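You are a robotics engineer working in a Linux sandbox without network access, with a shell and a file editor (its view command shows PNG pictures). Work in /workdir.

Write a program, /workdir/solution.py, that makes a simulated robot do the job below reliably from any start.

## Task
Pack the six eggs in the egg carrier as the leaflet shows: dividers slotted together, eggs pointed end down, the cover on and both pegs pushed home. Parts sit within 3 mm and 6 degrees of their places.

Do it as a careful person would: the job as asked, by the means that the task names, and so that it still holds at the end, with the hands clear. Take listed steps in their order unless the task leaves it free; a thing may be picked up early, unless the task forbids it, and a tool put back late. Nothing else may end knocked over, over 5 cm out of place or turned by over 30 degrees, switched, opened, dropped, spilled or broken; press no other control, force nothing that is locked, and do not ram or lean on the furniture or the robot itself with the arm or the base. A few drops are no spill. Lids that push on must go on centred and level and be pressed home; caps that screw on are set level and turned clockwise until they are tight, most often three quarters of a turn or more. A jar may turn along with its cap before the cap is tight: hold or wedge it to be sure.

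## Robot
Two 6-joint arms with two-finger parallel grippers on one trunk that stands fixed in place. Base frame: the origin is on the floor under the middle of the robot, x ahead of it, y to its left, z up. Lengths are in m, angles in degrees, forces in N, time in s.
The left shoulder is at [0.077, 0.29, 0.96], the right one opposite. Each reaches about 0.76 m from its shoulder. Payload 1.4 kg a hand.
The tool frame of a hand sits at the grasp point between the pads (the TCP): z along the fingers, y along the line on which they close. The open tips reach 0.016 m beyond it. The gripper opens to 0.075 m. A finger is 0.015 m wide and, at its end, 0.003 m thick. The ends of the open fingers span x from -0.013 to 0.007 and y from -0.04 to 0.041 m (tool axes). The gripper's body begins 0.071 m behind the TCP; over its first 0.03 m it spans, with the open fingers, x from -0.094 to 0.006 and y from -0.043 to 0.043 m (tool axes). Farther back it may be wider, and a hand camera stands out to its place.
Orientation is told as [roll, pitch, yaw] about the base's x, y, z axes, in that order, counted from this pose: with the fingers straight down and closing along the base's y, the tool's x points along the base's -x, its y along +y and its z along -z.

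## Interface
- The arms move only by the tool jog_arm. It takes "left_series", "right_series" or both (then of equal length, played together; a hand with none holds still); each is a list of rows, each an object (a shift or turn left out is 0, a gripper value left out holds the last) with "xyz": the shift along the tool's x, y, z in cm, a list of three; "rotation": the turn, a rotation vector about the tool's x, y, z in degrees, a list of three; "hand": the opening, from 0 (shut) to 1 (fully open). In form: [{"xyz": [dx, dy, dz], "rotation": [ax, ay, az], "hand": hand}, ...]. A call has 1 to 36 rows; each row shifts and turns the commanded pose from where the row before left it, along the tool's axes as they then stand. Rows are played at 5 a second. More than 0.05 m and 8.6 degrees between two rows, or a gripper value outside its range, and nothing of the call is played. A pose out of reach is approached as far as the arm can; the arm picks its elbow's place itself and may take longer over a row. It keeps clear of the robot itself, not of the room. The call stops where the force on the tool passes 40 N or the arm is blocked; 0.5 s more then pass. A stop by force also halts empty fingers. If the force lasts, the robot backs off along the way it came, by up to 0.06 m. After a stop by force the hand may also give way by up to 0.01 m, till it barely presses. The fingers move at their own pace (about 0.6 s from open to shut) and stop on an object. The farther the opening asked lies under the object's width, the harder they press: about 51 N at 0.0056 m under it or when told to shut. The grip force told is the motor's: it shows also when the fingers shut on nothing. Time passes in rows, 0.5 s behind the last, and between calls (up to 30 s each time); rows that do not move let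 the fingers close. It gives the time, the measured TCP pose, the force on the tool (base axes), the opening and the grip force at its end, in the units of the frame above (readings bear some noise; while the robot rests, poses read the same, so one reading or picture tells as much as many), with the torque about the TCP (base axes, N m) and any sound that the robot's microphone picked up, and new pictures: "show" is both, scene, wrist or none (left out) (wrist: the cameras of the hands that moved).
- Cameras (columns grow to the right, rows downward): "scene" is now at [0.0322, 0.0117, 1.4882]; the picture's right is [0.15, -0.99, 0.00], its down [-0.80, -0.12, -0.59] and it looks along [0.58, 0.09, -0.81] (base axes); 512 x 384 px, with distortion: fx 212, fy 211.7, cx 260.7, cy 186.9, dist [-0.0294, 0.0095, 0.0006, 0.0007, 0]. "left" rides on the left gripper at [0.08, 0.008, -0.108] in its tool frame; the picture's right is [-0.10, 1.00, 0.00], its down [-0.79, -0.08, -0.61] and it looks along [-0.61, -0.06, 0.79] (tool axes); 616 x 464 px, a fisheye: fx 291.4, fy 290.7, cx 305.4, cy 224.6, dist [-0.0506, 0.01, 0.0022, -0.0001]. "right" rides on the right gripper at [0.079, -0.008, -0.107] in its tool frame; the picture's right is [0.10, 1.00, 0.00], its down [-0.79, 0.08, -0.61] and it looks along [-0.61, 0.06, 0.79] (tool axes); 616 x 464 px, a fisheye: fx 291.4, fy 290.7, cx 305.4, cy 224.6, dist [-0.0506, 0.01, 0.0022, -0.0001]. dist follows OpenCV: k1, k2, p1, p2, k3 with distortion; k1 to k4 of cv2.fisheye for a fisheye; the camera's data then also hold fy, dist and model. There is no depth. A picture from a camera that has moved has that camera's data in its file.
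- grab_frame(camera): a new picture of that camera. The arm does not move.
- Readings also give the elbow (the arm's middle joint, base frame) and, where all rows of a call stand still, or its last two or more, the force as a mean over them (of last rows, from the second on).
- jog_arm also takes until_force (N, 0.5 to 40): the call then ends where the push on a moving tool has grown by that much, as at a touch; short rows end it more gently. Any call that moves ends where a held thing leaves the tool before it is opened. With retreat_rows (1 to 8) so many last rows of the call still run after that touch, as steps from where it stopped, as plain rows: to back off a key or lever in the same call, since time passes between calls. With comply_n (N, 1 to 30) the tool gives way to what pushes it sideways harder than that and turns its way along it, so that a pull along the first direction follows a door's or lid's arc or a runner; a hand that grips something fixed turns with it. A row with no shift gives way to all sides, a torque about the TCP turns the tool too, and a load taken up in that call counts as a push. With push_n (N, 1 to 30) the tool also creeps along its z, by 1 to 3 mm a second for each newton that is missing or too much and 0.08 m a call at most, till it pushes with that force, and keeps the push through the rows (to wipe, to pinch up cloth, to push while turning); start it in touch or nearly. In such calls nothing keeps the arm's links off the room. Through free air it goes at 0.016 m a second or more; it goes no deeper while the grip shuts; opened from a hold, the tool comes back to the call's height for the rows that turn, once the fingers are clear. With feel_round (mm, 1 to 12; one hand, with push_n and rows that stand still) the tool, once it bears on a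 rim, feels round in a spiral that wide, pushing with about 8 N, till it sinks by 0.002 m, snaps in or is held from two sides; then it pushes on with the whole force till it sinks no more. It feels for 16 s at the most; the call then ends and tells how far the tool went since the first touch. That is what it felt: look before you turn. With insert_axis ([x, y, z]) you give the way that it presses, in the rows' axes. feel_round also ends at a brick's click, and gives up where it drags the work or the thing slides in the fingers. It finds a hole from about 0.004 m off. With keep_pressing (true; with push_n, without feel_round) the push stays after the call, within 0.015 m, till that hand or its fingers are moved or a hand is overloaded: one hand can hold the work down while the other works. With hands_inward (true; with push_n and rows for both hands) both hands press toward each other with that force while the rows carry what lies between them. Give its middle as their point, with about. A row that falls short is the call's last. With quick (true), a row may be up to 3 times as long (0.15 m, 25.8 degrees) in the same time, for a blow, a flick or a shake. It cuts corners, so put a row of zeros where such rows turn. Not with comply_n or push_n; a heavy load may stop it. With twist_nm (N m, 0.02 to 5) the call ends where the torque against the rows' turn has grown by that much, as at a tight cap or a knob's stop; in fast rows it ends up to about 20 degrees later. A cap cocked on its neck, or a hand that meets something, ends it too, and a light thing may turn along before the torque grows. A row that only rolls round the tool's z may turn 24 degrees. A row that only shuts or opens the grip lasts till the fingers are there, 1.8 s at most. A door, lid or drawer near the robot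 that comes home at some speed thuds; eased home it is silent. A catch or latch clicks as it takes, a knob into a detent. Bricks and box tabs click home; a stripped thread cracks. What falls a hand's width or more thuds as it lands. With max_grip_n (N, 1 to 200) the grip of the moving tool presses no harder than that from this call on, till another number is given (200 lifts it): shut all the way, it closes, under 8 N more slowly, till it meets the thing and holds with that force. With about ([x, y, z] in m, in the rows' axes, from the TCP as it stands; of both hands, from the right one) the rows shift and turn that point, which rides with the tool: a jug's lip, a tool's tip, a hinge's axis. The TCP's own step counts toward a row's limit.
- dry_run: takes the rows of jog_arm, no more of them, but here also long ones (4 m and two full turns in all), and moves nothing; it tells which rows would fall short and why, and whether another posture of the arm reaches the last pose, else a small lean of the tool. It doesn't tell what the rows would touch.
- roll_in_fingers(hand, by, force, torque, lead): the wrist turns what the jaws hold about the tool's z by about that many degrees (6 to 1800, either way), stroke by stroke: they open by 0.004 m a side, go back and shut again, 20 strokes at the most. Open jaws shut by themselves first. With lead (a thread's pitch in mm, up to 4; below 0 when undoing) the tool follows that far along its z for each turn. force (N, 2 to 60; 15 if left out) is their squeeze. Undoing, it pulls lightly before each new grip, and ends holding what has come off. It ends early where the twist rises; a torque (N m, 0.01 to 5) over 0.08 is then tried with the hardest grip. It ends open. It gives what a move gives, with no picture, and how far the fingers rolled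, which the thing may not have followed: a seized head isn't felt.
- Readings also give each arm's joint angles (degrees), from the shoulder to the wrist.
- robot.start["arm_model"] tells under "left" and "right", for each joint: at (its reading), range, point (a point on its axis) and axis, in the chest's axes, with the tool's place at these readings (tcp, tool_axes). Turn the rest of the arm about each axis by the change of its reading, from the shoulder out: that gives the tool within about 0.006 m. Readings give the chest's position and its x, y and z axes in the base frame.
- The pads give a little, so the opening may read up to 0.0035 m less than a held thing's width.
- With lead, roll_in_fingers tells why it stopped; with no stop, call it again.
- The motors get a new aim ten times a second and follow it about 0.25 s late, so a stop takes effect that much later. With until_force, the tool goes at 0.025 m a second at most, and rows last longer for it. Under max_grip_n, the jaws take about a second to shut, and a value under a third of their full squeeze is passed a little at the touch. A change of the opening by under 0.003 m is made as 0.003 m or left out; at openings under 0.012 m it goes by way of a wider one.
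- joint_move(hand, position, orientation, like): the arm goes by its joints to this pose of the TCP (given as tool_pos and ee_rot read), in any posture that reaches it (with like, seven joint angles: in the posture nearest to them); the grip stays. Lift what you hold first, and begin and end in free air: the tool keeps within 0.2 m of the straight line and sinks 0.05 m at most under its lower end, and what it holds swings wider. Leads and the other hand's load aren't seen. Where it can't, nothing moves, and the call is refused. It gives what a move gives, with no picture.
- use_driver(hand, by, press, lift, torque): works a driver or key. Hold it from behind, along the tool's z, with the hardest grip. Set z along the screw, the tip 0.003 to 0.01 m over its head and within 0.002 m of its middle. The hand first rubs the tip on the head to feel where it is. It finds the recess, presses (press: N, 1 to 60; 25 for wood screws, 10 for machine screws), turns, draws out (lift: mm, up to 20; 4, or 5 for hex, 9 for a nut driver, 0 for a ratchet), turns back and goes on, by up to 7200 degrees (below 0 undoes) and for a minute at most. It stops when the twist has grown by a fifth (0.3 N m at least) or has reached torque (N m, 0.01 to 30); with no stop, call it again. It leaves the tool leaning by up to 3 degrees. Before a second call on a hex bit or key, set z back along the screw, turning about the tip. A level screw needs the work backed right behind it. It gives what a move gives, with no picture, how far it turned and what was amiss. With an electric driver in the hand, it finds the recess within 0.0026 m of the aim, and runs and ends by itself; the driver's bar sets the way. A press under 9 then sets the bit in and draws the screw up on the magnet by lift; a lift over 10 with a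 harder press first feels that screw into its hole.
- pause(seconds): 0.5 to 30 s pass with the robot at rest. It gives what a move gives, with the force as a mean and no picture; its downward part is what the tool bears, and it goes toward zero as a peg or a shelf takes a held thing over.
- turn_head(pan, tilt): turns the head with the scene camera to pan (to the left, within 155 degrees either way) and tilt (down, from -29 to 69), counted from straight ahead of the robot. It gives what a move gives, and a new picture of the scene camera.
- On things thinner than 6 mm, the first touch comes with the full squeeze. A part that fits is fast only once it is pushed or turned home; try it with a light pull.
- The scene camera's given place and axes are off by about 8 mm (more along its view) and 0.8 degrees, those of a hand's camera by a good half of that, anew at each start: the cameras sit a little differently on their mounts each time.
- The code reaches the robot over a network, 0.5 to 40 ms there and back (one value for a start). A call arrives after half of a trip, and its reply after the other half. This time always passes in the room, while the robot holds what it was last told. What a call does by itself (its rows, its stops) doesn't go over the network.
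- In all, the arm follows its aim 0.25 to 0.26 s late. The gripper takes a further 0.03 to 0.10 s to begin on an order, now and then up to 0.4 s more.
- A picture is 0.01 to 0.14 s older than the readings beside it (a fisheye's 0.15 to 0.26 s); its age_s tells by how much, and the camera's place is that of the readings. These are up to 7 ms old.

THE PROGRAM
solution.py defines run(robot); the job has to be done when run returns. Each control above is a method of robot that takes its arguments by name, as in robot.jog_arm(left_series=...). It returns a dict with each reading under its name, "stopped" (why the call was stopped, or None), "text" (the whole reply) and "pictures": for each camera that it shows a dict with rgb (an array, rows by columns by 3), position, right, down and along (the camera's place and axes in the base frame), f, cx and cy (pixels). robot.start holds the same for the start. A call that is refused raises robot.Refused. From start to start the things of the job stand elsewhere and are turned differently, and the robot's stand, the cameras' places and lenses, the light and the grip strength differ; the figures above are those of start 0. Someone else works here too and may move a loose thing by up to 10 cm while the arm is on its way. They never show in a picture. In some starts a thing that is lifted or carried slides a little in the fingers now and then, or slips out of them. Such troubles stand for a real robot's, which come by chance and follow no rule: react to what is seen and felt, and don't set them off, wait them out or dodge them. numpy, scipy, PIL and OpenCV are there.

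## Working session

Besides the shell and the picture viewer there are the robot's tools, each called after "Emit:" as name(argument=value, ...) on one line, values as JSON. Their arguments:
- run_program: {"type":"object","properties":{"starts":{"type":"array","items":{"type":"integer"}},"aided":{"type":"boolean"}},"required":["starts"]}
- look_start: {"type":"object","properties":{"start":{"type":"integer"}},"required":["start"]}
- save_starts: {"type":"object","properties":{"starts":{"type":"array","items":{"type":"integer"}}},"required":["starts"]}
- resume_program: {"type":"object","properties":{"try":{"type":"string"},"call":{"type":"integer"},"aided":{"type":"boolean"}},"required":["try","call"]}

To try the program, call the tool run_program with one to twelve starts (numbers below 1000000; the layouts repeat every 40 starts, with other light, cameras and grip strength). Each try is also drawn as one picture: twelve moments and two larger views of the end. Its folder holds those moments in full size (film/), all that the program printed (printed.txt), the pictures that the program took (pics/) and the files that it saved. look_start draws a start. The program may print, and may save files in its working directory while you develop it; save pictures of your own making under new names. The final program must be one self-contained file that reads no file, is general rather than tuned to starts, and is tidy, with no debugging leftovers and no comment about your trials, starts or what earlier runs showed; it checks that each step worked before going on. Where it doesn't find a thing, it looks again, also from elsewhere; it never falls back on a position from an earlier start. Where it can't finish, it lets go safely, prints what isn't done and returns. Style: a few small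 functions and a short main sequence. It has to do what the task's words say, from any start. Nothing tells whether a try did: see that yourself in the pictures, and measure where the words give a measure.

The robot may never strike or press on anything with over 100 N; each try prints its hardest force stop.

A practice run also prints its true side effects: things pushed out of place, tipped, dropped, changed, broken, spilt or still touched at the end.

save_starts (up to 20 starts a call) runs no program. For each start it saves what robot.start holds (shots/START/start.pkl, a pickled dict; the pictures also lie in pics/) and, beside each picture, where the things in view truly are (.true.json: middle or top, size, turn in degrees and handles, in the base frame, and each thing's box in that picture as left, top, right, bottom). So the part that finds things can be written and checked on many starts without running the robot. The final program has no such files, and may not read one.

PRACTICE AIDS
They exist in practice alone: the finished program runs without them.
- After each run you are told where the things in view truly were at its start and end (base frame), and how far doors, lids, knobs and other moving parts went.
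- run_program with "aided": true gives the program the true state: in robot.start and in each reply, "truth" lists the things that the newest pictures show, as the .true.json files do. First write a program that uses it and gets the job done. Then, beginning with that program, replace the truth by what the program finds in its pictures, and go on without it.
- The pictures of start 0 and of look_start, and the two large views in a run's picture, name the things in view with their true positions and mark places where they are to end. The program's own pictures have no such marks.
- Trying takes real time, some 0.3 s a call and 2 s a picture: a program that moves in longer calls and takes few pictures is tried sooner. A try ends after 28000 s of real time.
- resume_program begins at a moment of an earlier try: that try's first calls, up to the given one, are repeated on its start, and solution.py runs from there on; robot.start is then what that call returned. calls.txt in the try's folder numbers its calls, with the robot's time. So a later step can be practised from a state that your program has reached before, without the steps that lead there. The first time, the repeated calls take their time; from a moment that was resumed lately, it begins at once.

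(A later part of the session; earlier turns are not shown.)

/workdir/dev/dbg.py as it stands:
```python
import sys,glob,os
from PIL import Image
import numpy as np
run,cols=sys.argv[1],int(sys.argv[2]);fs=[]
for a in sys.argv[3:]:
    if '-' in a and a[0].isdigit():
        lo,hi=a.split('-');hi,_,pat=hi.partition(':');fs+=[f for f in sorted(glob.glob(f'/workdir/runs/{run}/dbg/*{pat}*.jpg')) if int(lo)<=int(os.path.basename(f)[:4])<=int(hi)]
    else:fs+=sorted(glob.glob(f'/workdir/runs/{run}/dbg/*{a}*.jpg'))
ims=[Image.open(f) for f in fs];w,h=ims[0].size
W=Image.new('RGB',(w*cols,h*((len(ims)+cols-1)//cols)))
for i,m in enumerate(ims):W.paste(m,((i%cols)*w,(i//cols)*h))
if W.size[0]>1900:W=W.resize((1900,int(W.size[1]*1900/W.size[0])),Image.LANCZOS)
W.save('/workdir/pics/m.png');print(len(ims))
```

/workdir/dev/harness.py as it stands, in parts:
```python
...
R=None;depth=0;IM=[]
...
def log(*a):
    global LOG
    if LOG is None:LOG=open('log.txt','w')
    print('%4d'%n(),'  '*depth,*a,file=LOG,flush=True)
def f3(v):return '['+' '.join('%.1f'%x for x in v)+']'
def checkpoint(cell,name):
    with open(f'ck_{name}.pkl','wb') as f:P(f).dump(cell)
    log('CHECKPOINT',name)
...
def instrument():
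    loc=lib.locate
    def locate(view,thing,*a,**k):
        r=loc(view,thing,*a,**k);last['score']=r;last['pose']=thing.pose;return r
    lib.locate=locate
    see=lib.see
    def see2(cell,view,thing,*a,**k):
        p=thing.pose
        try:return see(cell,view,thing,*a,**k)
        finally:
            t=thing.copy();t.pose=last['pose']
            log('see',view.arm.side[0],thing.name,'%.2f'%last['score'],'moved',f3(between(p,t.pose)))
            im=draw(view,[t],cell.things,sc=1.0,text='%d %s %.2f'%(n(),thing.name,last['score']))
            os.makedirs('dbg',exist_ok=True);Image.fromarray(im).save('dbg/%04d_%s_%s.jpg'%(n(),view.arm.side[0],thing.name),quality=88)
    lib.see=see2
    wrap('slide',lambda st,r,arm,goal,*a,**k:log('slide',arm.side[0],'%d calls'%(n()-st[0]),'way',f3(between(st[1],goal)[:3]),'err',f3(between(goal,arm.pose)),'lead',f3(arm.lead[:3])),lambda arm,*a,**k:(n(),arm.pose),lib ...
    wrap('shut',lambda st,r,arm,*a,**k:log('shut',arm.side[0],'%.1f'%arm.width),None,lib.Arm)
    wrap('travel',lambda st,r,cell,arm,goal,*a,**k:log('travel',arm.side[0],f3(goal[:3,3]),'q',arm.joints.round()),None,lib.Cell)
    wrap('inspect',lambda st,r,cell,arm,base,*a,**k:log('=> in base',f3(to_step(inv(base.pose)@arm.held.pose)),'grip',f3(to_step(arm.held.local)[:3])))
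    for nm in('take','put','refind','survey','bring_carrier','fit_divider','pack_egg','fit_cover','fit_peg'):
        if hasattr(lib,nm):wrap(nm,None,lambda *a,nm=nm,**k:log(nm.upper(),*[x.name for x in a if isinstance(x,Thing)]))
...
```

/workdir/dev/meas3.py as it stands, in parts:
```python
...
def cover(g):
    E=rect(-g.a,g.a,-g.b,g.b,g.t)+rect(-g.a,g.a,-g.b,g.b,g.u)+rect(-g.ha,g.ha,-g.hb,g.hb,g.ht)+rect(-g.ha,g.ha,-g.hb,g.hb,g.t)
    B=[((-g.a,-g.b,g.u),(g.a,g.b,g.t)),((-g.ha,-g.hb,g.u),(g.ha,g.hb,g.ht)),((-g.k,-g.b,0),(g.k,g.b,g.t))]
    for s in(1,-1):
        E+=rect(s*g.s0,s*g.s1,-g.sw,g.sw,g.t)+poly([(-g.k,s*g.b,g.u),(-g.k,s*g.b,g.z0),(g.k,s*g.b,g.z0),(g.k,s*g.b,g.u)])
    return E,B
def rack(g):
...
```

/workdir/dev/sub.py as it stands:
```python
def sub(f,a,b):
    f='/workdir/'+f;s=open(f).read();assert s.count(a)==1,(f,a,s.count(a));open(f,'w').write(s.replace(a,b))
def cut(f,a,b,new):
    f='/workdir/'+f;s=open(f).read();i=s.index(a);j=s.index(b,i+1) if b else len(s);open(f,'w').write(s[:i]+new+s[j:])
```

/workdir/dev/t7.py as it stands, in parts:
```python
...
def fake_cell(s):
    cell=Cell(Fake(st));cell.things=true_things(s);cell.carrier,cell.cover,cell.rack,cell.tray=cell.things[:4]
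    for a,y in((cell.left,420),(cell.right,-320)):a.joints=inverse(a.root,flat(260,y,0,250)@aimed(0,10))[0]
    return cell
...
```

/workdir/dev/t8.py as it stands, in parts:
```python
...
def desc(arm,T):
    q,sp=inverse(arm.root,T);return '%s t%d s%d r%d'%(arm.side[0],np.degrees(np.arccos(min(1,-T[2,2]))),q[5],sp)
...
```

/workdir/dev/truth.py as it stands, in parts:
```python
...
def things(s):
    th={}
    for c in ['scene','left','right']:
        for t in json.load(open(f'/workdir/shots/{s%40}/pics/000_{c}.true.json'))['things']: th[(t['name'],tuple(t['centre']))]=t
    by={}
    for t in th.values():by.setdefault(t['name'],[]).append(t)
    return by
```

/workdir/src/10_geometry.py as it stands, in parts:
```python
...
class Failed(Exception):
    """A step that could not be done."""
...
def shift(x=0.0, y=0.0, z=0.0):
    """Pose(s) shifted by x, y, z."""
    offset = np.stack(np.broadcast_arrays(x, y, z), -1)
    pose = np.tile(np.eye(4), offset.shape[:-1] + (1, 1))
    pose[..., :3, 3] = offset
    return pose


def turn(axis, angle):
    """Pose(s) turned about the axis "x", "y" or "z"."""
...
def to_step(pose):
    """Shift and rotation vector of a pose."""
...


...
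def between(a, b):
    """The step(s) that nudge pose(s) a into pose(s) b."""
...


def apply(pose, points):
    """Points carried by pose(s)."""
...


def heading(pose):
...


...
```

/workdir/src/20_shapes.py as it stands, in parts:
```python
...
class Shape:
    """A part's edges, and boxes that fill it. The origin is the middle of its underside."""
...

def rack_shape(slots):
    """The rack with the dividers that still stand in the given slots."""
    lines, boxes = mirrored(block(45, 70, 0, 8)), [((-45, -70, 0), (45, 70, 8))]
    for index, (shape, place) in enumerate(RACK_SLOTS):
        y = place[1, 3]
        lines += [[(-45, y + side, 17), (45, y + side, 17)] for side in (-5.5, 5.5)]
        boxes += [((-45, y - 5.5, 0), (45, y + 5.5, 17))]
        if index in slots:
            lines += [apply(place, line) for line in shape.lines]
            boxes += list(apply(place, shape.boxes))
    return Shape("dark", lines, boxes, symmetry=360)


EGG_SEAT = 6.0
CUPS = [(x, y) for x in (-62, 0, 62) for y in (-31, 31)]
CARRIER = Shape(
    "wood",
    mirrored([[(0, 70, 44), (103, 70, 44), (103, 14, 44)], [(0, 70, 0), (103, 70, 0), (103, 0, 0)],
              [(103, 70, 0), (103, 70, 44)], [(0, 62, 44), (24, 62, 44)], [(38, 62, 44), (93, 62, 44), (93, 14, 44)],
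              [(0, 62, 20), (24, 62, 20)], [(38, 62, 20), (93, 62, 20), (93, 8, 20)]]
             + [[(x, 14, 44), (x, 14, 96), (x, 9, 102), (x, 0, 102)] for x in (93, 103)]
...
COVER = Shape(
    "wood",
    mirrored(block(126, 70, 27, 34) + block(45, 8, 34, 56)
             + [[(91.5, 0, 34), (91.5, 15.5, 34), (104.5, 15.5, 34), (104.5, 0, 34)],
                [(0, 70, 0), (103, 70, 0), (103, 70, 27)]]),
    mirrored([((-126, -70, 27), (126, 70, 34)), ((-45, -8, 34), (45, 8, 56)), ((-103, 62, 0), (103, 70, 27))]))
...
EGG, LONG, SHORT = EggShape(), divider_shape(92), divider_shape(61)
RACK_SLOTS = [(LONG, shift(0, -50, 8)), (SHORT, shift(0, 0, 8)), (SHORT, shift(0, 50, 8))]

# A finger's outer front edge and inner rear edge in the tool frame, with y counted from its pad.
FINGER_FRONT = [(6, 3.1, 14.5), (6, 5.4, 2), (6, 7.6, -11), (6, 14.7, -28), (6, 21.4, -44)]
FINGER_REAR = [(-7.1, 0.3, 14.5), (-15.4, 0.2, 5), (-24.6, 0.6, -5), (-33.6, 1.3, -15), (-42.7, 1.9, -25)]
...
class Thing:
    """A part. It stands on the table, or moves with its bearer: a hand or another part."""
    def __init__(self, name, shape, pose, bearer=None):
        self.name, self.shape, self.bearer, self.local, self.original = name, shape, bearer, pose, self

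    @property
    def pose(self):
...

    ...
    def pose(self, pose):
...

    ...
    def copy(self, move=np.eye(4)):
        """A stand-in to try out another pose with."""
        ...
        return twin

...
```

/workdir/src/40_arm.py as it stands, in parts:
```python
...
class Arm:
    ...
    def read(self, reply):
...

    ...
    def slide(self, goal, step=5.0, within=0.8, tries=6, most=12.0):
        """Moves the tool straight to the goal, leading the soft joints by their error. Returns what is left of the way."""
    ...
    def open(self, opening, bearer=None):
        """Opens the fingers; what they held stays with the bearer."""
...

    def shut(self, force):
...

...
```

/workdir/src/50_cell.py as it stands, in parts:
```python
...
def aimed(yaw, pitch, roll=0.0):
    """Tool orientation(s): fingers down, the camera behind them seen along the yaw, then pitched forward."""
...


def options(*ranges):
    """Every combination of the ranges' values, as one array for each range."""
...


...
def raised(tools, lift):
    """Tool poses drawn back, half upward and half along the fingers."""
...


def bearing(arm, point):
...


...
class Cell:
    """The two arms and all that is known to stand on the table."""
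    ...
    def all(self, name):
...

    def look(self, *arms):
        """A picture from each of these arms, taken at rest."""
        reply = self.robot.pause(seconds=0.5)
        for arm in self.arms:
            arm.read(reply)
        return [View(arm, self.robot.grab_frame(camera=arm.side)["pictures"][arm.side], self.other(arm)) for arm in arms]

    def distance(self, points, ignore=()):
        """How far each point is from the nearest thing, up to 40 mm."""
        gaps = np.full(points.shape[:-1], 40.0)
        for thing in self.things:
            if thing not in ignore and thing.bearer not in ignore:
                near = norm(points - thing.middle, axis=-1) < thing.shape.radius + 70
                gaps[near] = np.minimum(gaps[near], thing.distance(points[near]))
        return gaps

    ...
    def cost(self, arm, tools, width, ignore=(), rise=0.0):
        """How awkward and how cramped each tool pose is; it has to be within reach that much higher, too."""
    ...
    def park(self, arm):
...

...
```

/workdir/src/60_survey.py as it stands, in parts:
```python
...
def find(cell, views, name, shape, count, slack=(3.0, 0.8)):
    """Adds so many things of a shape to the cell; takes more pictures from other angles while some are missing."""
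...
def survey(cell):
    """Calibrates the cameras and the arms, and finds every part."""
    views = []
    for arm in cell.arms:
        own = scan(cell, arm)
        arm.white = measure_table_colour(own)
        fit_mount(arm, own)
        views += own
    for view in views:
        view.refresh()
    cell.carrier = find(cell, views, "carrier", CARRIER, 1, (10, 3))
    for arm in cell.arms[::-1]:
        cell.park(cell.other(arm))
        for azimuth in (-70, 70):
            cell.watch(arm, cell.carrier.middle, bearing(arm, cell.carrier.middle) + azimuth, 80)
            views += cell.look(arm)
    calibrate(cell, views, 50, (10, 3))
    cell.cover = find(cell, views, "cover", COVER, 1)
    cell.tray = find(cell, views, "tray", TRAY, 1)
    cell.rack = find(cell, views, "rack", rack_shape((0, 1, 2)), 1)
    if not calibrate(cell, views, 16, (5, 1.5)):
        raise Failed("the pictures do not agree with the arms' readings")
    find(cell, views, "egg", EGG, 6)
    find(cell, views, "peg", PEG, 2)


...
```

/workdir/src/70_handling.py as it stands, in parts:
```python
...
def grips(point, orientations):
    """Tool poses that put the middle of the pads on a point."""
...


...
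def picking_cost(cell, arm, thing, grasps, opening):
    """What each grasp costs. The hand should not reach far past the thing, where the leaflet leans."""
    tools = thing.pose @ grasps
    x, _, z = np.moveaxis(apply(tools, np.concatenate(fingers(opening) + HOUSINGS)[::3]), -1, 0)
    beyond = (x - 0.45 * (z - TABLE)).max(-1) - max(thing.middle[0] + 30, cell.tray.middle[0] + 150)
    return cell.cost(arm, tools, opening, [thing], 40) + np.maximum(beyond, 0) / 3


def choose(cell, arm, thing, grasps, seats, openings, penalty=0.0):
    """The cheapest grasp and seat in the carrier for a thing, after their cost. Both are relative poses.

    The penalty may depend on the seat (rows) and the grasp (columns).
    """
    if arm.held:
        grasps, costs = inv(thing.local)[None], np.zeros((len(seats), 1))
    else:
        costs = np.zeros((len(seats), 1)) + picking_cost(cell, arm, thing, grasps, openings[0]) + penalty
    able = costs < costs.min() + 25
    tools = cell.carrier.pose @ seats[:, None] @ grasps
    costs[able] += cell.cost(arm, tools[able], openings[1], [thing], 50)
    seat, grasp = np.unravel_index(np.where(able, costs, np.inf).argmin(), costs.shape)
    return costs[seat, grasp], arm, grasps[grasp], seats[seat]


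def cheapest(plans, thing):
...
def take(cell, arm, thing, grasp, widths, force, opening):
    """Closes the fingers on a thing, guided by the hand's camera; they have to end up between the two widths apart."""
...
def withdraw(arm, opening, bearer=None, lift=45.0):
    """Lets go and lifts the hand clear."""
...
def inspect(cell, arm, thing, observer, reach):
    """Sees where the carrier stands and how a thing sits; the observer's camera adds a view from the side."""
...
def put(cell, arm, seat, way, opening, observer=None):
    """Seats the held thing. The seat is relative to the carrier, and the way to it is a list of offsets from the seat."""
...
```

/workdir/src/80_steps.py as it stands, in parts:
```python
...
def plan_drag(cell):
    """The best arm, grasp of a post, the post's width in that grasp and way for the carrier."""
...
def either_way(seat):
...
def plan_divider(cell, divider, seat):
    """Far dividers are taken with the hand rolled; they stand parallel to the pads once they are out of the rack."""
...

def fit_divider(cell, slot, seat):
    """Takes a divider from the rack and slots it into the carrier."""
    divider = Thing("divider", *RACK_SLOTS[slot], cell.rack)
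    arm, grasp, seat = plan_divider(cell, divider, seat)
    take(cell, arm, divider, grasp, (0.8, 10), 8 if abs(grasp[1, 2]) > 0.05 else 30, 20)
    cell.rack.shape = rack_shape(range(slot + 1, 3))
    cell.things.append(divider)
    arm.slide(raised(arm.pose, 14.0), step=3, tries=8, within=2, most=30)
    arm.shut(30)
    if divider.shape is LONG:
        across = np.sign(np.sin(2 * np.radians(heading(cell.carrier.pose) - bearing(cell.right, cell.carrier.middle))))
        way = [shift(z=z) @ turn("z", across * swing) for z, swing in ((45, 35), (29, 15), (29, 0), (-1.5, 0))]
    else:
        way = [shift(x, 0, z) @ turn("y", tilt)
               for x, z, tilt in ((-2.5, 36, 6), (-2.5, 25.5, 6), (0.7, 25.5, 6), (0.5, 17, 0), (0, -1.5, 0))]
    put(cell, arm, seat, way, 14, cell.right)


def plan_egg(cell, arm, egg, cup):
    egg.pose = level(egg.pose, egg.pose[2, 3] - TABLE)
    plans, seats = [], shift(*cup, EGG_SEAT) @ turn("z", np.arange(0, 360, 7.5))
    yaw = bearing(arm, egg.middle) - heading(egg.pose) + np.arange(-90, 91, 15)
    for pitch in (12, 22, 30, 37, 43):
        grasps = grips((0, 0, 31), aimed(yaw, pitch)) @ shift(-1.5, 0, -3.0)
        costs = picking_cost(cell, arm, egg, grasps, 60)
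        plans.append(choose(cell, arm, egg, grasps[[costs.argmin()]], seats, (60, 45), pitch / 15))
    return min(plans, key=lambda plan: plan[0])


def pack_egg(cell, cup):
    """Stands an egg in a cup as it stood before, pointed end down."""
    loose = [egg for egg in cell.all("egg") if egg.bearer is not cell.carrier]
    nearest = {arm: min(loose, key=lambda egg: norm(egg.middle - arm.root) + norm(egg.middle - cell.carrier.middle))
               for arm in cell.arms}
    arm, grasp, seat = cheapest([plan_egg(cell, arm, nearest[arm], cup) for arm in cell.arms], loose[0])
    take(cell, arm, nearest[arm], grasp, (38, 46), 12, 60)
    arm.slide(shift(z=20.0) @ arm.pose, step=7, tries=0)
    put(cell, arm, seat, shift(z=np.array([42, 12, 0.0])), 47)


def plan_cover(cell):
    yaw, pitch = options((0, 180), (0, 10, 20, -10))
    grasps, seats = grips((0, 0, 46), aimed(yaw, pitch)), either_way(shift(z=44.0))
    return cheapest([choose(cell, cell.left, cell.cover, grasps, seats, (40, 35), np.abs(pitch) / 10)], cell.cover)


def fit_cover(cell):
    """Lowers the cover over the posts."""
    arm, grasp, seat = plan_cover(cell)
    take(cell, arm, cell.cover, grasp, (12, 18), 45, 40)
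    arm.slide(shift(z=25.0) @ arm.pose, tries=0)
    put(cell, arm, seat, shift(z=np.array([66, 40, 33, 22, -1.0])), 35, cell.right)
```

```bash
cd /workdir; cat >> src/80_steps.py <<'E'


def peg_grasps(askew=(0,)):
    """Grasps of a peg's head, across it or lengthwise above the shank, and a penalty for each."""
    side, askew, pitch = options((0, 90, 180, 270), askew, (0, 12, 22, 32, 42, 51))
    lengthwise = side % 180 > 0
    height = 3.5 + 5.5 * lengthwise + 10 * np.sin(np.radians(pitch)) + 7.6 * np.cos(np.radians(pitch))
    grasps = grips((-17 + lengthwise, 0, height), aimed(side + askew, pitch))
    return grasps, 2 * lengthwise + np.abs(askew) / 4 + (pitch / 20) ** 2


def plan_entry(cell, peg, entry):
    grasps, penalty = peg_grasps()
    arms = [peg.bearer] if peg.bearer in cell.arms else cell.arms
    return min((choose(cell, arm, peg, grasps, entry[None], (34, 24), penalty) for arm in arms), key=lambda plan: plan[0])


def plan_relay(cell, peg, entry):
    """A way to lay the peg on the cover such that one of the hands can put it in from there."""
    x, y, yaw = options((-50, 50), (-42, 42), range(0, 360, 30))
    seats, (grasps, penalty) = shift(x, y, 78.0) @ turn("z", yaw), peg_grasps((0, -14, 14, -28, 28))
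    later = np.array([[plan_entry(cell, peg.copy(cell.carrier.pose @ seat @ inv(peg.pose)), entry)[0]] for seat in seats])
    arms = [peg.bearer] if peg.bearer in cell.arms else cell.arms
    return min((choose(cell, arm, peg, grasps, seats, (38, 26), penalty + later) for arm in arms), key=lambda plan: plan[0])


def fit_peg(cell, peg, home):
    """Puts a peg's tip through a post. One that lies awkwardly is first laid on the cover and taken anew."""
    entry = home @ shift(-15.0)
    if plan_entry(cell, peg, entry)[0] > 20:
        arm, grasp, _ = cheapest([plan_relay(cell, peg, entry)], peg)
        take(cell, arm, peg, grasp, (10, 20), 25, 38)
        arm.slide(raised(arm.pose, 25.0), step=7, tries=0)
        put(cell, arm, cheapest([plan_relay(cell, peg, entry)], peg)[2], shift(z=np.array([14, 0.5])), arm.width + 8)
    arm, grasp, _ = cheapest([plan_entry(cell, peg, entry)], peg)
    take(cell, arm, peg, grasp, (10, 20), 25, 34)
    arm.slide(raised(arm.pose, 25.0), step=7, tries=0)
    put(cell, arm, entry, shift(np.array([-24, -22, -10, 0.0]), 0, np.array([12, 1.2, 1.2, 0.8])), arm.width + 7)


def plan_pinch(cell, peg, home):
    yaw, pitch = options((90, 270), (0, 10, 20, 30))
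    height = 10 + 10 * np.sin(np.radians(pitch)) + 7.6 * np.cos(np.radians(pitch))
    pinches = home @ grips((-11, 0, height), aimed(yaw, pitch))
    costs = np.array([cell.cost(arm, cell.carrier.pose @ pinches, 68, [peg], 45) + pitch / 10 for arm in cell.arms])
    arm, best = np.unravel_index(costs.argmin(), costs.shape)
    return cheapest([(costs.min(), cell.arms[arm], pinches[best])], peg)


def push_peg_home(cell, peg, home):
    """Squeezes the peg's head against its post, so that the carrier is not pushed about."""
    arm, pinch = plan_pinch(cell, peg, home)
    take(cell, arm, cell.carrier, pinch, (24, 29.5), 60, 70)
    withdraw(arm, 50)
    peg.local = home
    inspect(cell, arm, peg, None, 8)
E
PYTHONPATH=dev python3 - <<'E'
from sub import *
sub('src/70_handling.py','''cell.cost(arm, tools, opening, [thing], 40)''','''cell.cost(arm, tools, opening, [thing.original], 40)''')
sub('src/70_handling.py','''cell.cost(arm, tools[able], openings[1], [thing], 50)''','''cell.cost(arm, tools[able], openings[1], [thing.original], 50)''')
sub('src/50_cell.py','''thing not in ignore and thing.bearer not in ignore''','''thing not in ignore and not (thing.bearer in ignore and thing.bearer in self.arms)''')
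sub('src/20_shapes.py','''def rack_shape(''','''def closed_shape(cover):
    """The carrier with the cover on it; the cover's pose is relative to the carrier."""
    return Shape("wood", CARRIER.lines + [apply(cover, line) for line in COVER.lines],
                 [*CARRIER.boxes, *apply(cover, COVER.boxes)])


def rack_shape(''')
sub('src/80_steps.py','''-1.0])), 35, cell.right)
''','''-1.0])), 35, cell.right)
    cell.carrier.shape = closed_shape(cell.cover.local)
    cell.things = [thing for thing in cell.things if thing.bearer is not cell.carrier]
''')
E
cat > dev/t9.py <<'E'
from t8 import *
for s in map(int,sys.argv[1:]) if sys.argv[1:] else range(40):
    cell=fake_cell(s);C=cell.carrier;C.pose=plan_drag(cell)[3][-1];r=['%d (%d,%d)'%(s,*C.pose[:2,3])]
    cell.things=[t for t in cell.things if t.name not in('egg','cover')];C.shape=closed_shape(shift(z=44.))
    homes=list(turn('z',np.array([0,180.]))@shift(96,0,78)@turn('z',180.));t0=time.time()
    for peg in cell.all('peg'):
        P=[plan_entry(cell,peg,h@shift(-15.)) for h in homes];i=int(np.argmin([p[0] for p in P]));c,arm,g,seat=P[i];h=homes.pop(i)
        if c>20:
            c,arm,g,seat=plan_relay(cell,peg,h@shift(-15.));r.append('RELAY c%d '%c+desc(arm,peg.pose@g)+' y%d'%heading(g@DOWN));peg.bearer,peg.local=C,seat
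            c,arm,g,seat=plan_entry(cell,peg,h@shift(-15.))
        r.append('c%d '%c+desc(arm,C.pose@seat@g)+' y%d'%heading(g@DOWN));peg.bearer,peg.local=C,h@shift(-15.)
        a,p=plan_pinch(cell,peg,h);r.append('P '+desc(a,C.pose@p))
    print(' | '.join(r),'%.0fs'%(time.time()-t0))
E
python3 dev/t9.py
```

```text
0 (399,40) | RELAY c3013 l t0 s-108 r-218 y90 | c6 l t11 s20 r157 y90 | P l t0 s21 r105 | c7 r t21 s-32 r158 y-90 | P r t0 s-31 r71 4s
1 (349,140) | c13 l t42 s-103 r211 y0 | P l t0 s9 r177 | c8 r t32 s-48 r152 y-90 | P l t0 s38 r92 0s
2 (330,90) | c10 r t32 s26 r24 y180 | P l t0 s18 r183 | c7 r t21 s-45 r173 y-90 | P r t0 s-42 r96 0s
3 (330,0) | c9 r t32 s31 r96 y180 | P l t0 s31 r147 | c6 r t11 s-31 r197 y-90 | P r t0 s-31 r147 0s
4 (399,90) | c11 r t42 s-37 r194 y-90 | P r t10 s-38 r76 | RELAY c15 r t32 s8 r60 y-90 | c7 l t11 s13 r172 y90 | P l t0 s15 r121 3s
5 (399,0) | c9 r t32 s37 r50 y180 | P l t0 s26 r90 | c7 r t21 s-27 r179 y-90 | P r t0 s-26 r90 0s
6 (399,40) | c7 r t21 s59 r142 y0 | P r t0 s-31 r71 | c12 r t42 s-53 r22 y90 | P l t0 s21 r105 0s
7 (349,40) | c14 r t42 s29 r89 y180 | P l t0 s24 r149 | c8 r t32 s-37 r227 y-90 | P r t0 s-35 r111 0s
8 (330,40) | c9 r t32 s29 r65 y180 | P l t0 s26 r166 | c7 r t21 s53 r200 y0 | P r t0 s-36 r126 0s
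9 (349,0) | c7 r t21 s61 r200 y0 | P r t0 s-30 r132 | c9 r t32 s-57 r55 y90 | P l t0 s30 r132 0s
10 (349,0) | c8 r t32 s-32 r252 y-90 | P r t0 s-30 r132 | RELAY c14 r t21 s-20 r31 y-90 | c6 l t11 s29 r182 y90 | P l t0 s30 r132 3s
11 (399,90) | c9 r t11 s51 r95 y0 | P r t10 s-38 r76 | RELAY c23 r t51 s24 r24 y76 | c6 l t0 s12 r125 y90 | P l t0 s15 r121 3s
12 (349,90) | RELAY c15 r t32 s40 r36 y90 | c6 l t0 s14 r171 y90 | P l t0 s17 r166 | RELAY c14 r t21 s-7 r48 y90 | c7 r t21 s48 r159 y0 | P r t0 s-40 r82 3s
13 (399,90) | c11 r t42 s55 r167 y0 | P r t10 s-38 r76 | RELAY c14 r t21 s-4 r44 y-90 | c7 l t11 s13 r172 y90 | P l t0 s15 r121 3s
14 (330,90) | c10 r t32 s26 r24 y180 | P l t0 s18 r183 | c6 r t11 s-43 r144 y-90 | P r t0 s-42 r96 0s
15 (330,0) | c7 r t21 s59 r217 y0 | P r t0 s-31 r147 | RELAY c13 r t11 s-50 r54 y-90 | c6 l t11 s31 r197 y90 | P l t0 s31 r147 4s
16 (330,140) | c7 r t21 s41 r143 y0 | P l t0 s40 r106 | RELAY c13 r t21 s-4 r54 y-90 | c6 l t0 s6 r197 y90 | P l t0 s9 r194 2s
17 (330,0) | c7 r t21 s59 r217 y0 | P r t0 s-31 r147 | RELAY c13 r t11 s-65 r81 y-90 | c6 l t11 s31 r197 y90 | P l t0 s31 r147 4s
18 (330,115) | c8 r t0 s-42 r93 y-90 | P l t0 s43 r90 | RELAY c13 r t21 s-27 r189 y-90 | c6 l t0 s10 r194 y90 | P l t0 s14 r190 2s
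19 (330,140) | c12 l t11 s6 r242 y90 | P l t0 s9 r194 | c7 r t21 s41 r143 y0 | P l t0 s40 r106 0s
20 (399,0) | RELAY c25 r t51 s-20 r28 y14 | c6 r t11 s-26 r141 y-90 | P r t0 s-26 r90 | c10 r t32 s37 r50 y180 | P l t0 s26 r90 2s
21 (399,0) | c9 r t32 s37 r50 y180 | P l t0 s26 r90 | c7 r t21 s65 r156 y0 | P r t0 s-26 r90 0s
22 (330,90) | c7 r t11 s44 r146 y0 | P r t0 s-42 r96 | c10 l t42 s-91 r244 y0 | P l t0 s18 r183 0s
23 (349,0) | c7 r t11 s58 r181 y0 | P r t0 s-30 r132 | c8 r t32 s33 r84 y180 | P l t0 s30 r132 0s
24 (399,40) | c11 r t32 s35 r22 y180 | P l t0 s21 r105 | c9 r t32 s-32 r194 y-90 | P r t0 s-31 r71 0s
25 (330,0) | c6 r t11 s-31 r197 y-90 | P r t0 s-31 r147 | c8 r t32 s31 r96 y180 | P l t0 s31 r147 0s
26 (330,90) | c7 r t21 s46 r174 y0 | P r t0 s-42 r96 | RELAY c13 r t21 s-28 r76 y-90 | c6 l t0 s14 r189 y90 | P l t0 s18 r183 4s
27 (330,0) | c9 r t32 s31 r96 y180 | P l t0 s31 r147 | c7 r t11 s56 r197 y0 | P r t0 s-31 r147 0s
28 (349,0) | c7 r t0 s-27 r141 y-90 | P r t0 s-30 r132 | c9 r t21 s33 r48 y180 | P l t0 s30 r132 0s
29 (399,90) | RELAY c14 r t21 s1 r61 y90 | c7 r t21 s53 r120 y0 | P r t10 s-38 r76 | RELAY c17 r t42 s12 r29 y-90 | c7 l t11 s13 r172 y90 | P l t0 s15 r121 4s
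30 (349,40) | c11 r t42 s-59 r39 y90 | P l t0 s24 r149 | c7 r t11 s52 r161 y0 | P r t0 s-35 r111 0s
31 (330,115) | c9 r t32 s-48 r182 y-90 | P l t0 s43 r90 | c12 r t42 s23 r41 y180 | P l t0 s14 r190 0s
32 (330,0) | c7 r t0 s-29 r157 y-90 | P r t0 s-31 r147 | c14 r t11 s31 r23 y180 | P l t0 s31 r147 0s
33 (330,90) | c8 r t11 s44 r146 y0 | P r t0 s-42 r96 | c10 r t32 s26 r24 y180 | P l t0 s18 r183 0s
34 (349,0) | c7 r t21 s61 r200 y0 | P r t0 s-30 r132 | c9 r t32 s33 r84 y180 | P l t0 s30 r132 0s
35 (330,40) | c7 r t21 s53 r200 y0 | P r t0 s-36 r126 | c9 r t32 s29 r65 y180 | P l t0 s26 r166 0s
36 (399,0) | c11 r t42 s71 r185 y0 | P r t0 s-26 r90 | RELAY c15 r t21 s39 r49 y0 | c7 l t21 s-65 r156 y0 | P l t0 s26 r90 3s
37 (399,90) | c14 r t51 s-35 r222 y-90 | P r t10 s-38 r76 | c14 r t42 s30 r20 y180 | P l t0 s15 r121 0s
38 (330,140) | c10 r t42 s-51 r186 y-90 | P l t0 s40 r106 | c12 l t42 s7 r366 y90 | P l t0 s9 r194 0s
39 (330,90) | c7 r t21 s46 r174 y0 | P r t0 s-42 r96 | RELAY c15 r t32 s-10 r46 y-90 | c6 l t0 s14 r189 y90 | P l t0 s18 r183 3s
```

```bash
cd /workdir; PYTHONPATH=dev python3 - <<'E'
from sub import *
sub('src/20_shapes.py','''        self.name, self.shape, self.bearer, self.local, self.original = name, shape, bearer, pose, self
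''','''        self.name, self.shape, self.bearer, self.local = name, shape, bearer, pose
        self.original, self.seated = self, False
''')
sub('src/20_shapes.py','''
# A finger's outer''','''
# Where the parts belong, relative to the carrier.
DIVIDER_SEATS = [shift(z=20.0), shift(31, 0, 20) @ turn("z", 90.0), shift(-31, 0, 20) @ turn("z", 90.0)]
COVER_SEAT = shift(z=44.0)
PEG_SEATS = [shift(96, 0, 78) @ turn("z", 180.0), shift(-96, 0, 78)]

# A finger's outer''')
sub('src/60_survey.py','''    find(cell, views, "egg", EGG, 6)''','''    cell.dividers = [Thing("divider", shape, place, cell.rack) for shape, place in RACK_SLOTS]
    find(cell, views, "egg", EGG, 6)''')
sub('src/50_cell.py','''    def look(''','''    def loose(self, name):
        return [thing for thing in self.all(name) if not thing.seated]

    def vacant(self, name, seats):
        """The seats that none of the things of that name has taken yet."""
        taken = [thing.local[:3, 3] for thing in self.all(name) if thing.seated]
        return [seat for seat in seats if all(norm(seat[:3, 3] - place) > 20 for place in taken)]

    def look(''')
s=open('/workdir/src/70_handling.py').read()
s+='''

def approve(thing, seat):
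    """Marks a thing as done if it was last seen in its seat."""
    error = between(seat, thing.local)
    if norm(error[:3]) > 2.8 or norm(error[3:5]) > 5 or (thing.shape is not EGG and abs(error[5]) > 5):
        raise Failed(f"the {thing.name} does not sit right")
    thing.seated = True
'''
open('/workdir/src/70_handling.py','w').write(s)
cut('src/80_steps.py','def fit_divider(','    if divider.shape is LONG:\n        across','''def fit_divider(cell):
    """Takes the next divider from the rack and slots it into the carrier."""
    slot, divider = next((slot, divider) for slot, divider in enumerate(cell.dividers) if not divider.seated)
    arm, grasp, seat = plan_divider(cell, divider, DIVIDER_SEATS[slot])
    if not arm.held:
        take(cell, arm, divider, grasp, (0.8, 10), 8 if abs(grasp[1, 2]) > 0.05 else 30, 20)
        if divider not in cell.things:
            cell.rack.shape = rack_shape(range(slot + 1, 3))
            cell.things.append(divider)
        arm.slide(raised(arm.pose, 14.0), step=3, tries=8, within=2, most=30)
        arm.shut(30)
''')
sub('src/80_steps.py','''    put(cell, arm, seat, way, 14, cell.right)
''','''    put(cell, arm, seat, way, 14, cell.right)
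    approve(divider, seat)
''')
cut('src/80_steps.py','def plan_egg(','def peg_grasps','''def plan_egg(cell, arm, egg, cup):
    plans, seats = [], cup @ turn("z", np.arange(0, 360, 7.5))
    yaw = bearing(arm, egg.middle) - heading(egg.pose) + np.arange(-90, 91, 15)
    for pitch in (12, 22, 30, 37, 43):
        grasps = grips((0, 0, 31), aimed(yaw, pitch)) @ shift(-1.5, 0, -3.0)
        costs = picking_cost(cell, arm, egg, grasps, 60)
        plans.append(choose(cell, arm, egg, grasps[[costs.argmin()]], seats, (60, 45), pitch / 15))
    return min(plans, key=lambda plan: plan[0])


def pack_egg(cell):
    """Stands an egg in the farthest empty cup as it stood before, pointed end down."""
    cup = max(cell.vacant("egg", EGG_SEATS), key=lambda cup: norm((cell.carrier.pose @ cup)[:3, 3] - cell.right.root))
    eggs = {arm: arm.held or min(cell.loose("egg"), key=lambda egg: norm(egg.middle - arm.root) + norm(egg.middle - cell.carrier.middle))
            for arm in [arm for arm in cell.arms if arm.held] or cell.arms}
    arm, grasp, seat = cheapest([plan_egg(cell, arm, egg, cup) for arm, egg in eggs.items()], cell.loose("egg")[0])
    if not arm.held:
        take(cell, arm, eggs[arm], grasp, (38, 46), 12, 60)
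        arm.slide(shift(z=20.0) @ arm.pose, step=7, tries=0)
    put(cell, arm, seat, shift(z=np.array([42, 12, 0.0])), 47)
    approve(eggs[arm], seat)


def plan_cover(cell):
    yaw, pitch = options((0, 180), (0, 10, 20, -10))
    grasps, seats = grips((0, 0, 46), aimed(yaw, pitch)), either_way(COVER_SEAT)
    return cheapest([choose(cell, cell.left, cell.cover, grasps, seats, (40, 35), np.abs(pitch) / 10)], cell.cover)


def fit_cover(cell):
    """Lowers the cover over the posts."""
    arm, grasp, seat = plan_cover(cell)
    if not arm.held:
        take(cell, arm, cell.cover, grasp, (12, 18), 45, 40)
        arm.slide(shift(z=25.0) @ arm.pose, tries=0)
    put(cell, arm, seat, shift(z=np.array([66, 40, 33, 22, -1.0])), 35, cell.right)
    approve(cell.cover, seat)
    cell.carrier.shape = closed_shape(cell.cover.local)
    cell.things = [thing for thing in cell.things if thing.bearer is not cell.carrier]


''')
sub('src/20_shapes.py','''COVER_SEAT =''','''EGG_SEATS = [shift(x, y, EGG_SEAT) for x, y in CUPS]
COVER_SEAT =''')
cut('src/80_steps.py','def fit_peg(','def plan_pinch','''def enter_peg(cell, peg, entry):
    """Puts a peg's tip through a post. One that lies awkwardly is first laid on the cover and taken anew."""
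    for relay in (True, False)[int(plan_entry(cell, peg, entry)[0] < 20):]:
        plan = plan_relay if relay else plan_entry
        arm, grasp, seat = cheapest([plan(cell, peg, entry)], peg)
        if not arm.held:
            take(cell, arm, peg, grasp, (10, 20), 25, 36)
            arm.slide(raised(arm.pose, 25.0), step=7, tries=0)
            arm, _, seat = cheapest([plan(cell, peg, entry)], peg)
        way = [(0, 14), (0, 0.5)] if relay else [(-24, 12), (-22, 1.2), (-10, 1.2), (0, 0.8)]
        put(cell, arm, seat, [shift(x, 0, z) for x, z in way], arm.width + 8)


''')
s=open('/workdir/src/80_steps.py').read()
s+='''

def fit_peg(cell):
    """Puts the next peg into the post that suits it best, and pushes it home."""
    peg = min(cell.loose("peg"), key=lambda peg: (peg.bearer is None, norm(peg.middle - cell.right.root)))
    seats = cell.vacant("peg", PEG_SEATS)
    begun = [seat for seat in seats if norm(between(cell.carrier.pose @ seat @ shift(-9.0), peg.pose) * (1, 1, 1, 0.5, 0.5, 0.5)) < 14]
    seat = begun[0] if begun else min(seats, key=lambda seat: plan_entry(cell, peg, seat @ shift(-15.0))[0])
    if peg.bearer in cell.arms or not begun:
        enter_peg(cell, peg, seat @ shift(-15.0))
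    push_peg_home(cell, peg, seat)
    approve(peg, seat)
'''
open('/workdir/src/80_steps.py','w').write(s)
E
cat > src/90_main.py <<'E'


# ---------------------------------------------------------------- the job

STEPS = [("finding the parts", survey), ("bringing the carrier near", bring_carrier),
         *[(f"divider {n} of 3", fit_divider) for n in (1, 2, 3)], *[(f"egg {n} of 6", pack_egg) for n in range(1, 7)],
         ("the cover", fit_cover), *[(f"peg {n} of 2", fit_peg) for n in (1, 2)]]


def complete(cell, step):
    step(cell)
E
cat > dev/job.py <<'E'
import lib,harness as H
from lib import *
def body(robot,cell):
    if cell is None:cell=Cell(robot);cell.at=0
    while cell.at<len(STEPS):
        name,step=STEPS[cell.at];H.log('#####',name);lib.complete(cell,step);cell.at+=1
        if cell.at==1:H.log(*[t.name[:3]+H.f3(t.pose[:3,3]) for t in cell.things])
        H.checkpoint(cell,str(cell.at))
    for arm in cell.arms:cell.park(arm)
E
PYTHONPATH=dev python3 - <<'E'
from sub import *
sub('dev/harness.py','''lambda st,r,cell,arm,base,*a,**k:log('=> in base',f3(to_step(inv(base.pose)@arm.held.pose)),'grip',f3(to_step(arm.held.local)[:3])))''','''lambda st,r,cell,arm,t,*a,**k:log('=>',t.name,f3((inv(cell.carrier.pose)@t.pose)[:3,3]),'ypr',f3(Rotation.from_matrix((inv(cell.carrier.pose)@t.pose)[:3,:3]).as_euler('ZYX',degrees=True)),*(('grip',f3(t.local[:3,3])) if arm.held else ()),'F',f3(R.log[-3 if R.log[-2][0]=='grab_frame' else -2][2][arm.side+'_force'])))''')
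sub('dev/harness.py',"for nm in('take','put','refind','survey','bring_carrier','fit_divider','pack_egg','fit_cover','fit_peg'):","for nm in('take','put','refind','approve','cheapest','push_peg_home'):")
E
sed -i "s/CHECKPOINT \$2\"/CHECKPOINT \$2\\\\\$\"/" dev/mk.sh; dev/mk.sh; python3 -c "
import sys;sys.path.insert(0,'dev');import lib,job"
```

```text
(no output)
```

Emit:
run_program(starts=[22,37], aided=true)

```text
start 22: the program ran to its end; ended at 448 s after 479 calls; force stops 0; side effects: market egg is still touched; picture: runs/013_start22/film.png
truly, at the start (base frame, m): egg carrier middle [0.358, 0.151, 0.791], turned -139.0 degrees; long divider middle [0.41, 0.44, 0.76], turned -90.0 degrees; short divider middle [0.46, 0.44, 0.76], turned -90.0 degrees; short divider middle [0.51, 0.44, 0.76], turned -90.0 degrees; brown egg middle [0.247, -0.075, 0.774], turned -90.0 degrees; brown egg middle [0.419, -0.053, 0.768], turned 170.0 degrees; brown egg middle [0.247, -0.15, 0.774], turned -90.0 degrees; brown egg middle [0.322, -0.15, 0.774], turned -90.0 degrees; brown egg middle [0.247, -0.225, 0.774], turned -90.0 degrees; brown egg middle [0.322, -0.225, 0.774], turned -90.0 degrees; carrier cover middle [0.293, 0.431, 0.768], turned 80.0 degrees; locking peg middle [0.505, -0.024, 0.75], turned -166.0 degrees; locking peg middle [0.411, -0.219, 0.75], turned 103.0 degrees; leaflet middle [0.708, 0.038, 0.873], turned -84.0 degrees
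truly, at the end (base frame, m): egg carrier middle [0.329, 0.089, 0.791], turned -90.0 degrees; long divider middle [0.329, 0.089, 0.772], turned 91.0 degrees; short divider middle [0.328, 0.12, 0.772], turned -180.0 degrees; short divider middle [0.33, 0.058, 0.772], turned 1.0 degrees; brown egg middle [0.358, 0.154, 0.786], turned -67.0 degrees; brown egg middle [0.419, -0.053, 0.768], turned 170.0 degrees; brown egg middle [0.247, -0.15, 0.774], turned -90.0 degrees; brown egg middle [0.322, -0.15, 0.774], turned -90.0 degrees; brown egg middle [0.247, -0.225, 0.774], turned -90.0 degrees; brown egg middle [0.322, -0.225, 0.774], turned -90.0 degrees; carrier cover middle [0.293, 0.431, 0.768], turned 80.0 degrees; locking peg middle [0.505, -0.024, 0.75], turned -166.0 degrees; locking peg middle [0.411, -0.219, 0.75], turned 103.0 degrees; leaflet middle [0.708, 0.038, 0.873], turned -84.0 degrees
EXC Lost('the egg is not where it was')
cpu 32

start 37: the program ran to its end; ended at 228 s after 211 calls; force stops 0; side effects: none; picture: runs/013_start37/film.png
truly, at the start (base frame, m): egg carrier middle [0.542, 0.169, 0.791], turned 7.0 degrees; long divider middle [0.56, 0.44, 0.76], turned -90.0 degrees; short divider middle [0.61, 0.44, 0.76], turned -90.0 degrees; short divider middle [0.66, 0.44, 0.76], turned -90.0 degrees; brown egg middle [0.397, -0.075, 0.774], turned -90.0 degrees; brown egg middle [0.472, -0.075, 0.774], turned -90.0 degrees; brown egg middle [0.397, -0.15, 0.774], turned -90.0 degrees; brown egg middle [0.472, -0.15, 0.774], turned -90.0 degrees; brown egg middle [0.397, -0.225, 0.774], turned -90.0 degrees; brown egg middle [0.472, -0.225, 0.774], turned -90.0 degrees; carrier cover middle [0.426, 0.483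, 0.768], turned -100.0 degrees; locking peg middle [0.651, 0.027, 0.75], turned -79.0 degrees; locking peg middle [0.622, -0.169, 0.75], turned -35.0 degrees
truly, at the end (base frame, m): egg carrier middle [0.403, 0.087, 0.791], turned -89.0 degrees; long divider middle [0.404, 0.088, 0.772], turned 91.0 degrees; brown egg middle [0.397, -0.075, 0.774], turned -90.0 degrees; brown egg middle [0.472, -0.075, 0.774], turned -90.0 degrees; brown egg middle [0.397, -0.15, 0.774], turned -90.0 degrees; brown egg middle [0.472, -0.15, 0.774], turned -90.0 degrees; brown egg middle [0.397, -0.225, 0.774], turned -90.0 degrees; carrier cover middle [0.426, 0.483, 0.768], turned -100.0 degrees; locking peg middle [0.651, 0.027, 0.75], turned -79.0 degrees; locking peg middle [0.622, -0.169, 0.75], turned -35.0 degrees; leaflet middle [0.805, 0.094, 0.873], turned -91.0 degrees
EXC Failed('the divider does not sit right')
cpu 23
```

```bash
cd /workdir; sed -n '/CHECKPOINT 2$/,/Traceback/p' runs/013_start37/log.txt | grep -v slide | tail -22 | cut -c1-150; sed -n '/CHECKPOINT 5$/,/Traceback/p' runs/013_start22/log.txt | cut -c1-150;python3 dev/dbg.py 013_start22 3 390-480
```

```text
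 127    shut l 1.4
 133  shut l 1.4
 133  PUT
 135    travel l [400.0 90.9 853.1] q [-31.  25. 103.  32.  -8. -22.]
 136    travel r [305.5 -16.3 948.7] q [ 51.  -5. 124.  16.  -1.  -2.]
 139      see l carrier 0.84 moved [1.1 -1.3 0.8 -0.1 0.2 -0.2]
 139      see r divider 0.82 moved [-0.1 0.5 0.5 -0.6 -0.5 -0.2]
 139    => divider [-1.6 -0.3 82.0] ypr [-144.5 0.8 0.4] grip [7.0 -0.2 30.5] F [-0.4 -0.2 -0.7]
 152      see l carrier 0.80 moved [0.5 0.3 0.0 -0.2 -0.1 -0.1]
 152    => divider [0.3 -0.7 64.4] ypr [-145.1 -0.2 0.0] grip [6.9 -0.3 30.6] F [-0.1 0.4 0.5]
 171      see l carrier 0.75 moved [-0.2 0.4 0.0 0.1 -0.2 0.2]
 171    => divider [0.1 -0.2 49.5] ypr [-165.2 0.3 0.2] grip [6.7 -0.2 30.6] F [1.9 -1.0 -0.1]
 182      see l carrier 0.83 moved [0.3 0.0 -0.3 -0.1 -0.0 0.2]
 182    => divider [0.2 0.2 49.1] ypr [-180.0 0.1 -0.2] grip [6.7 -0.2 30.7] F [-1.9 -0.2 0.7]
 199      see l carrier 0.77 moved [-0.5 -0.0 -0.3 0.1 -0.0 -0.1]
 199    => divider [0.3 0.4 21.0] ypr [-179.9 0.1 0.0] grip [6.7 -0.3 30.7] F [-0.5 0.3 6.4]
 211      see l carrier 0.83 moved [-0.0 -1.3 0.5 -0.1 0.1 -0.1]
 211      see r divider 0.76 moved [-0.8 -2.6 -0.1 0.0 -0.1 -0.1]
 211    => divider [3.3 -0.0 21.4] ypr [-179.9 -0.1 0.7] F [0.4 0.2 -0.5]
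 211  APPROVE divider
 211  FAILED in approve : the divider does not sit right
Traceback (most recent call last):
Traceback (most recent call last):
12
```

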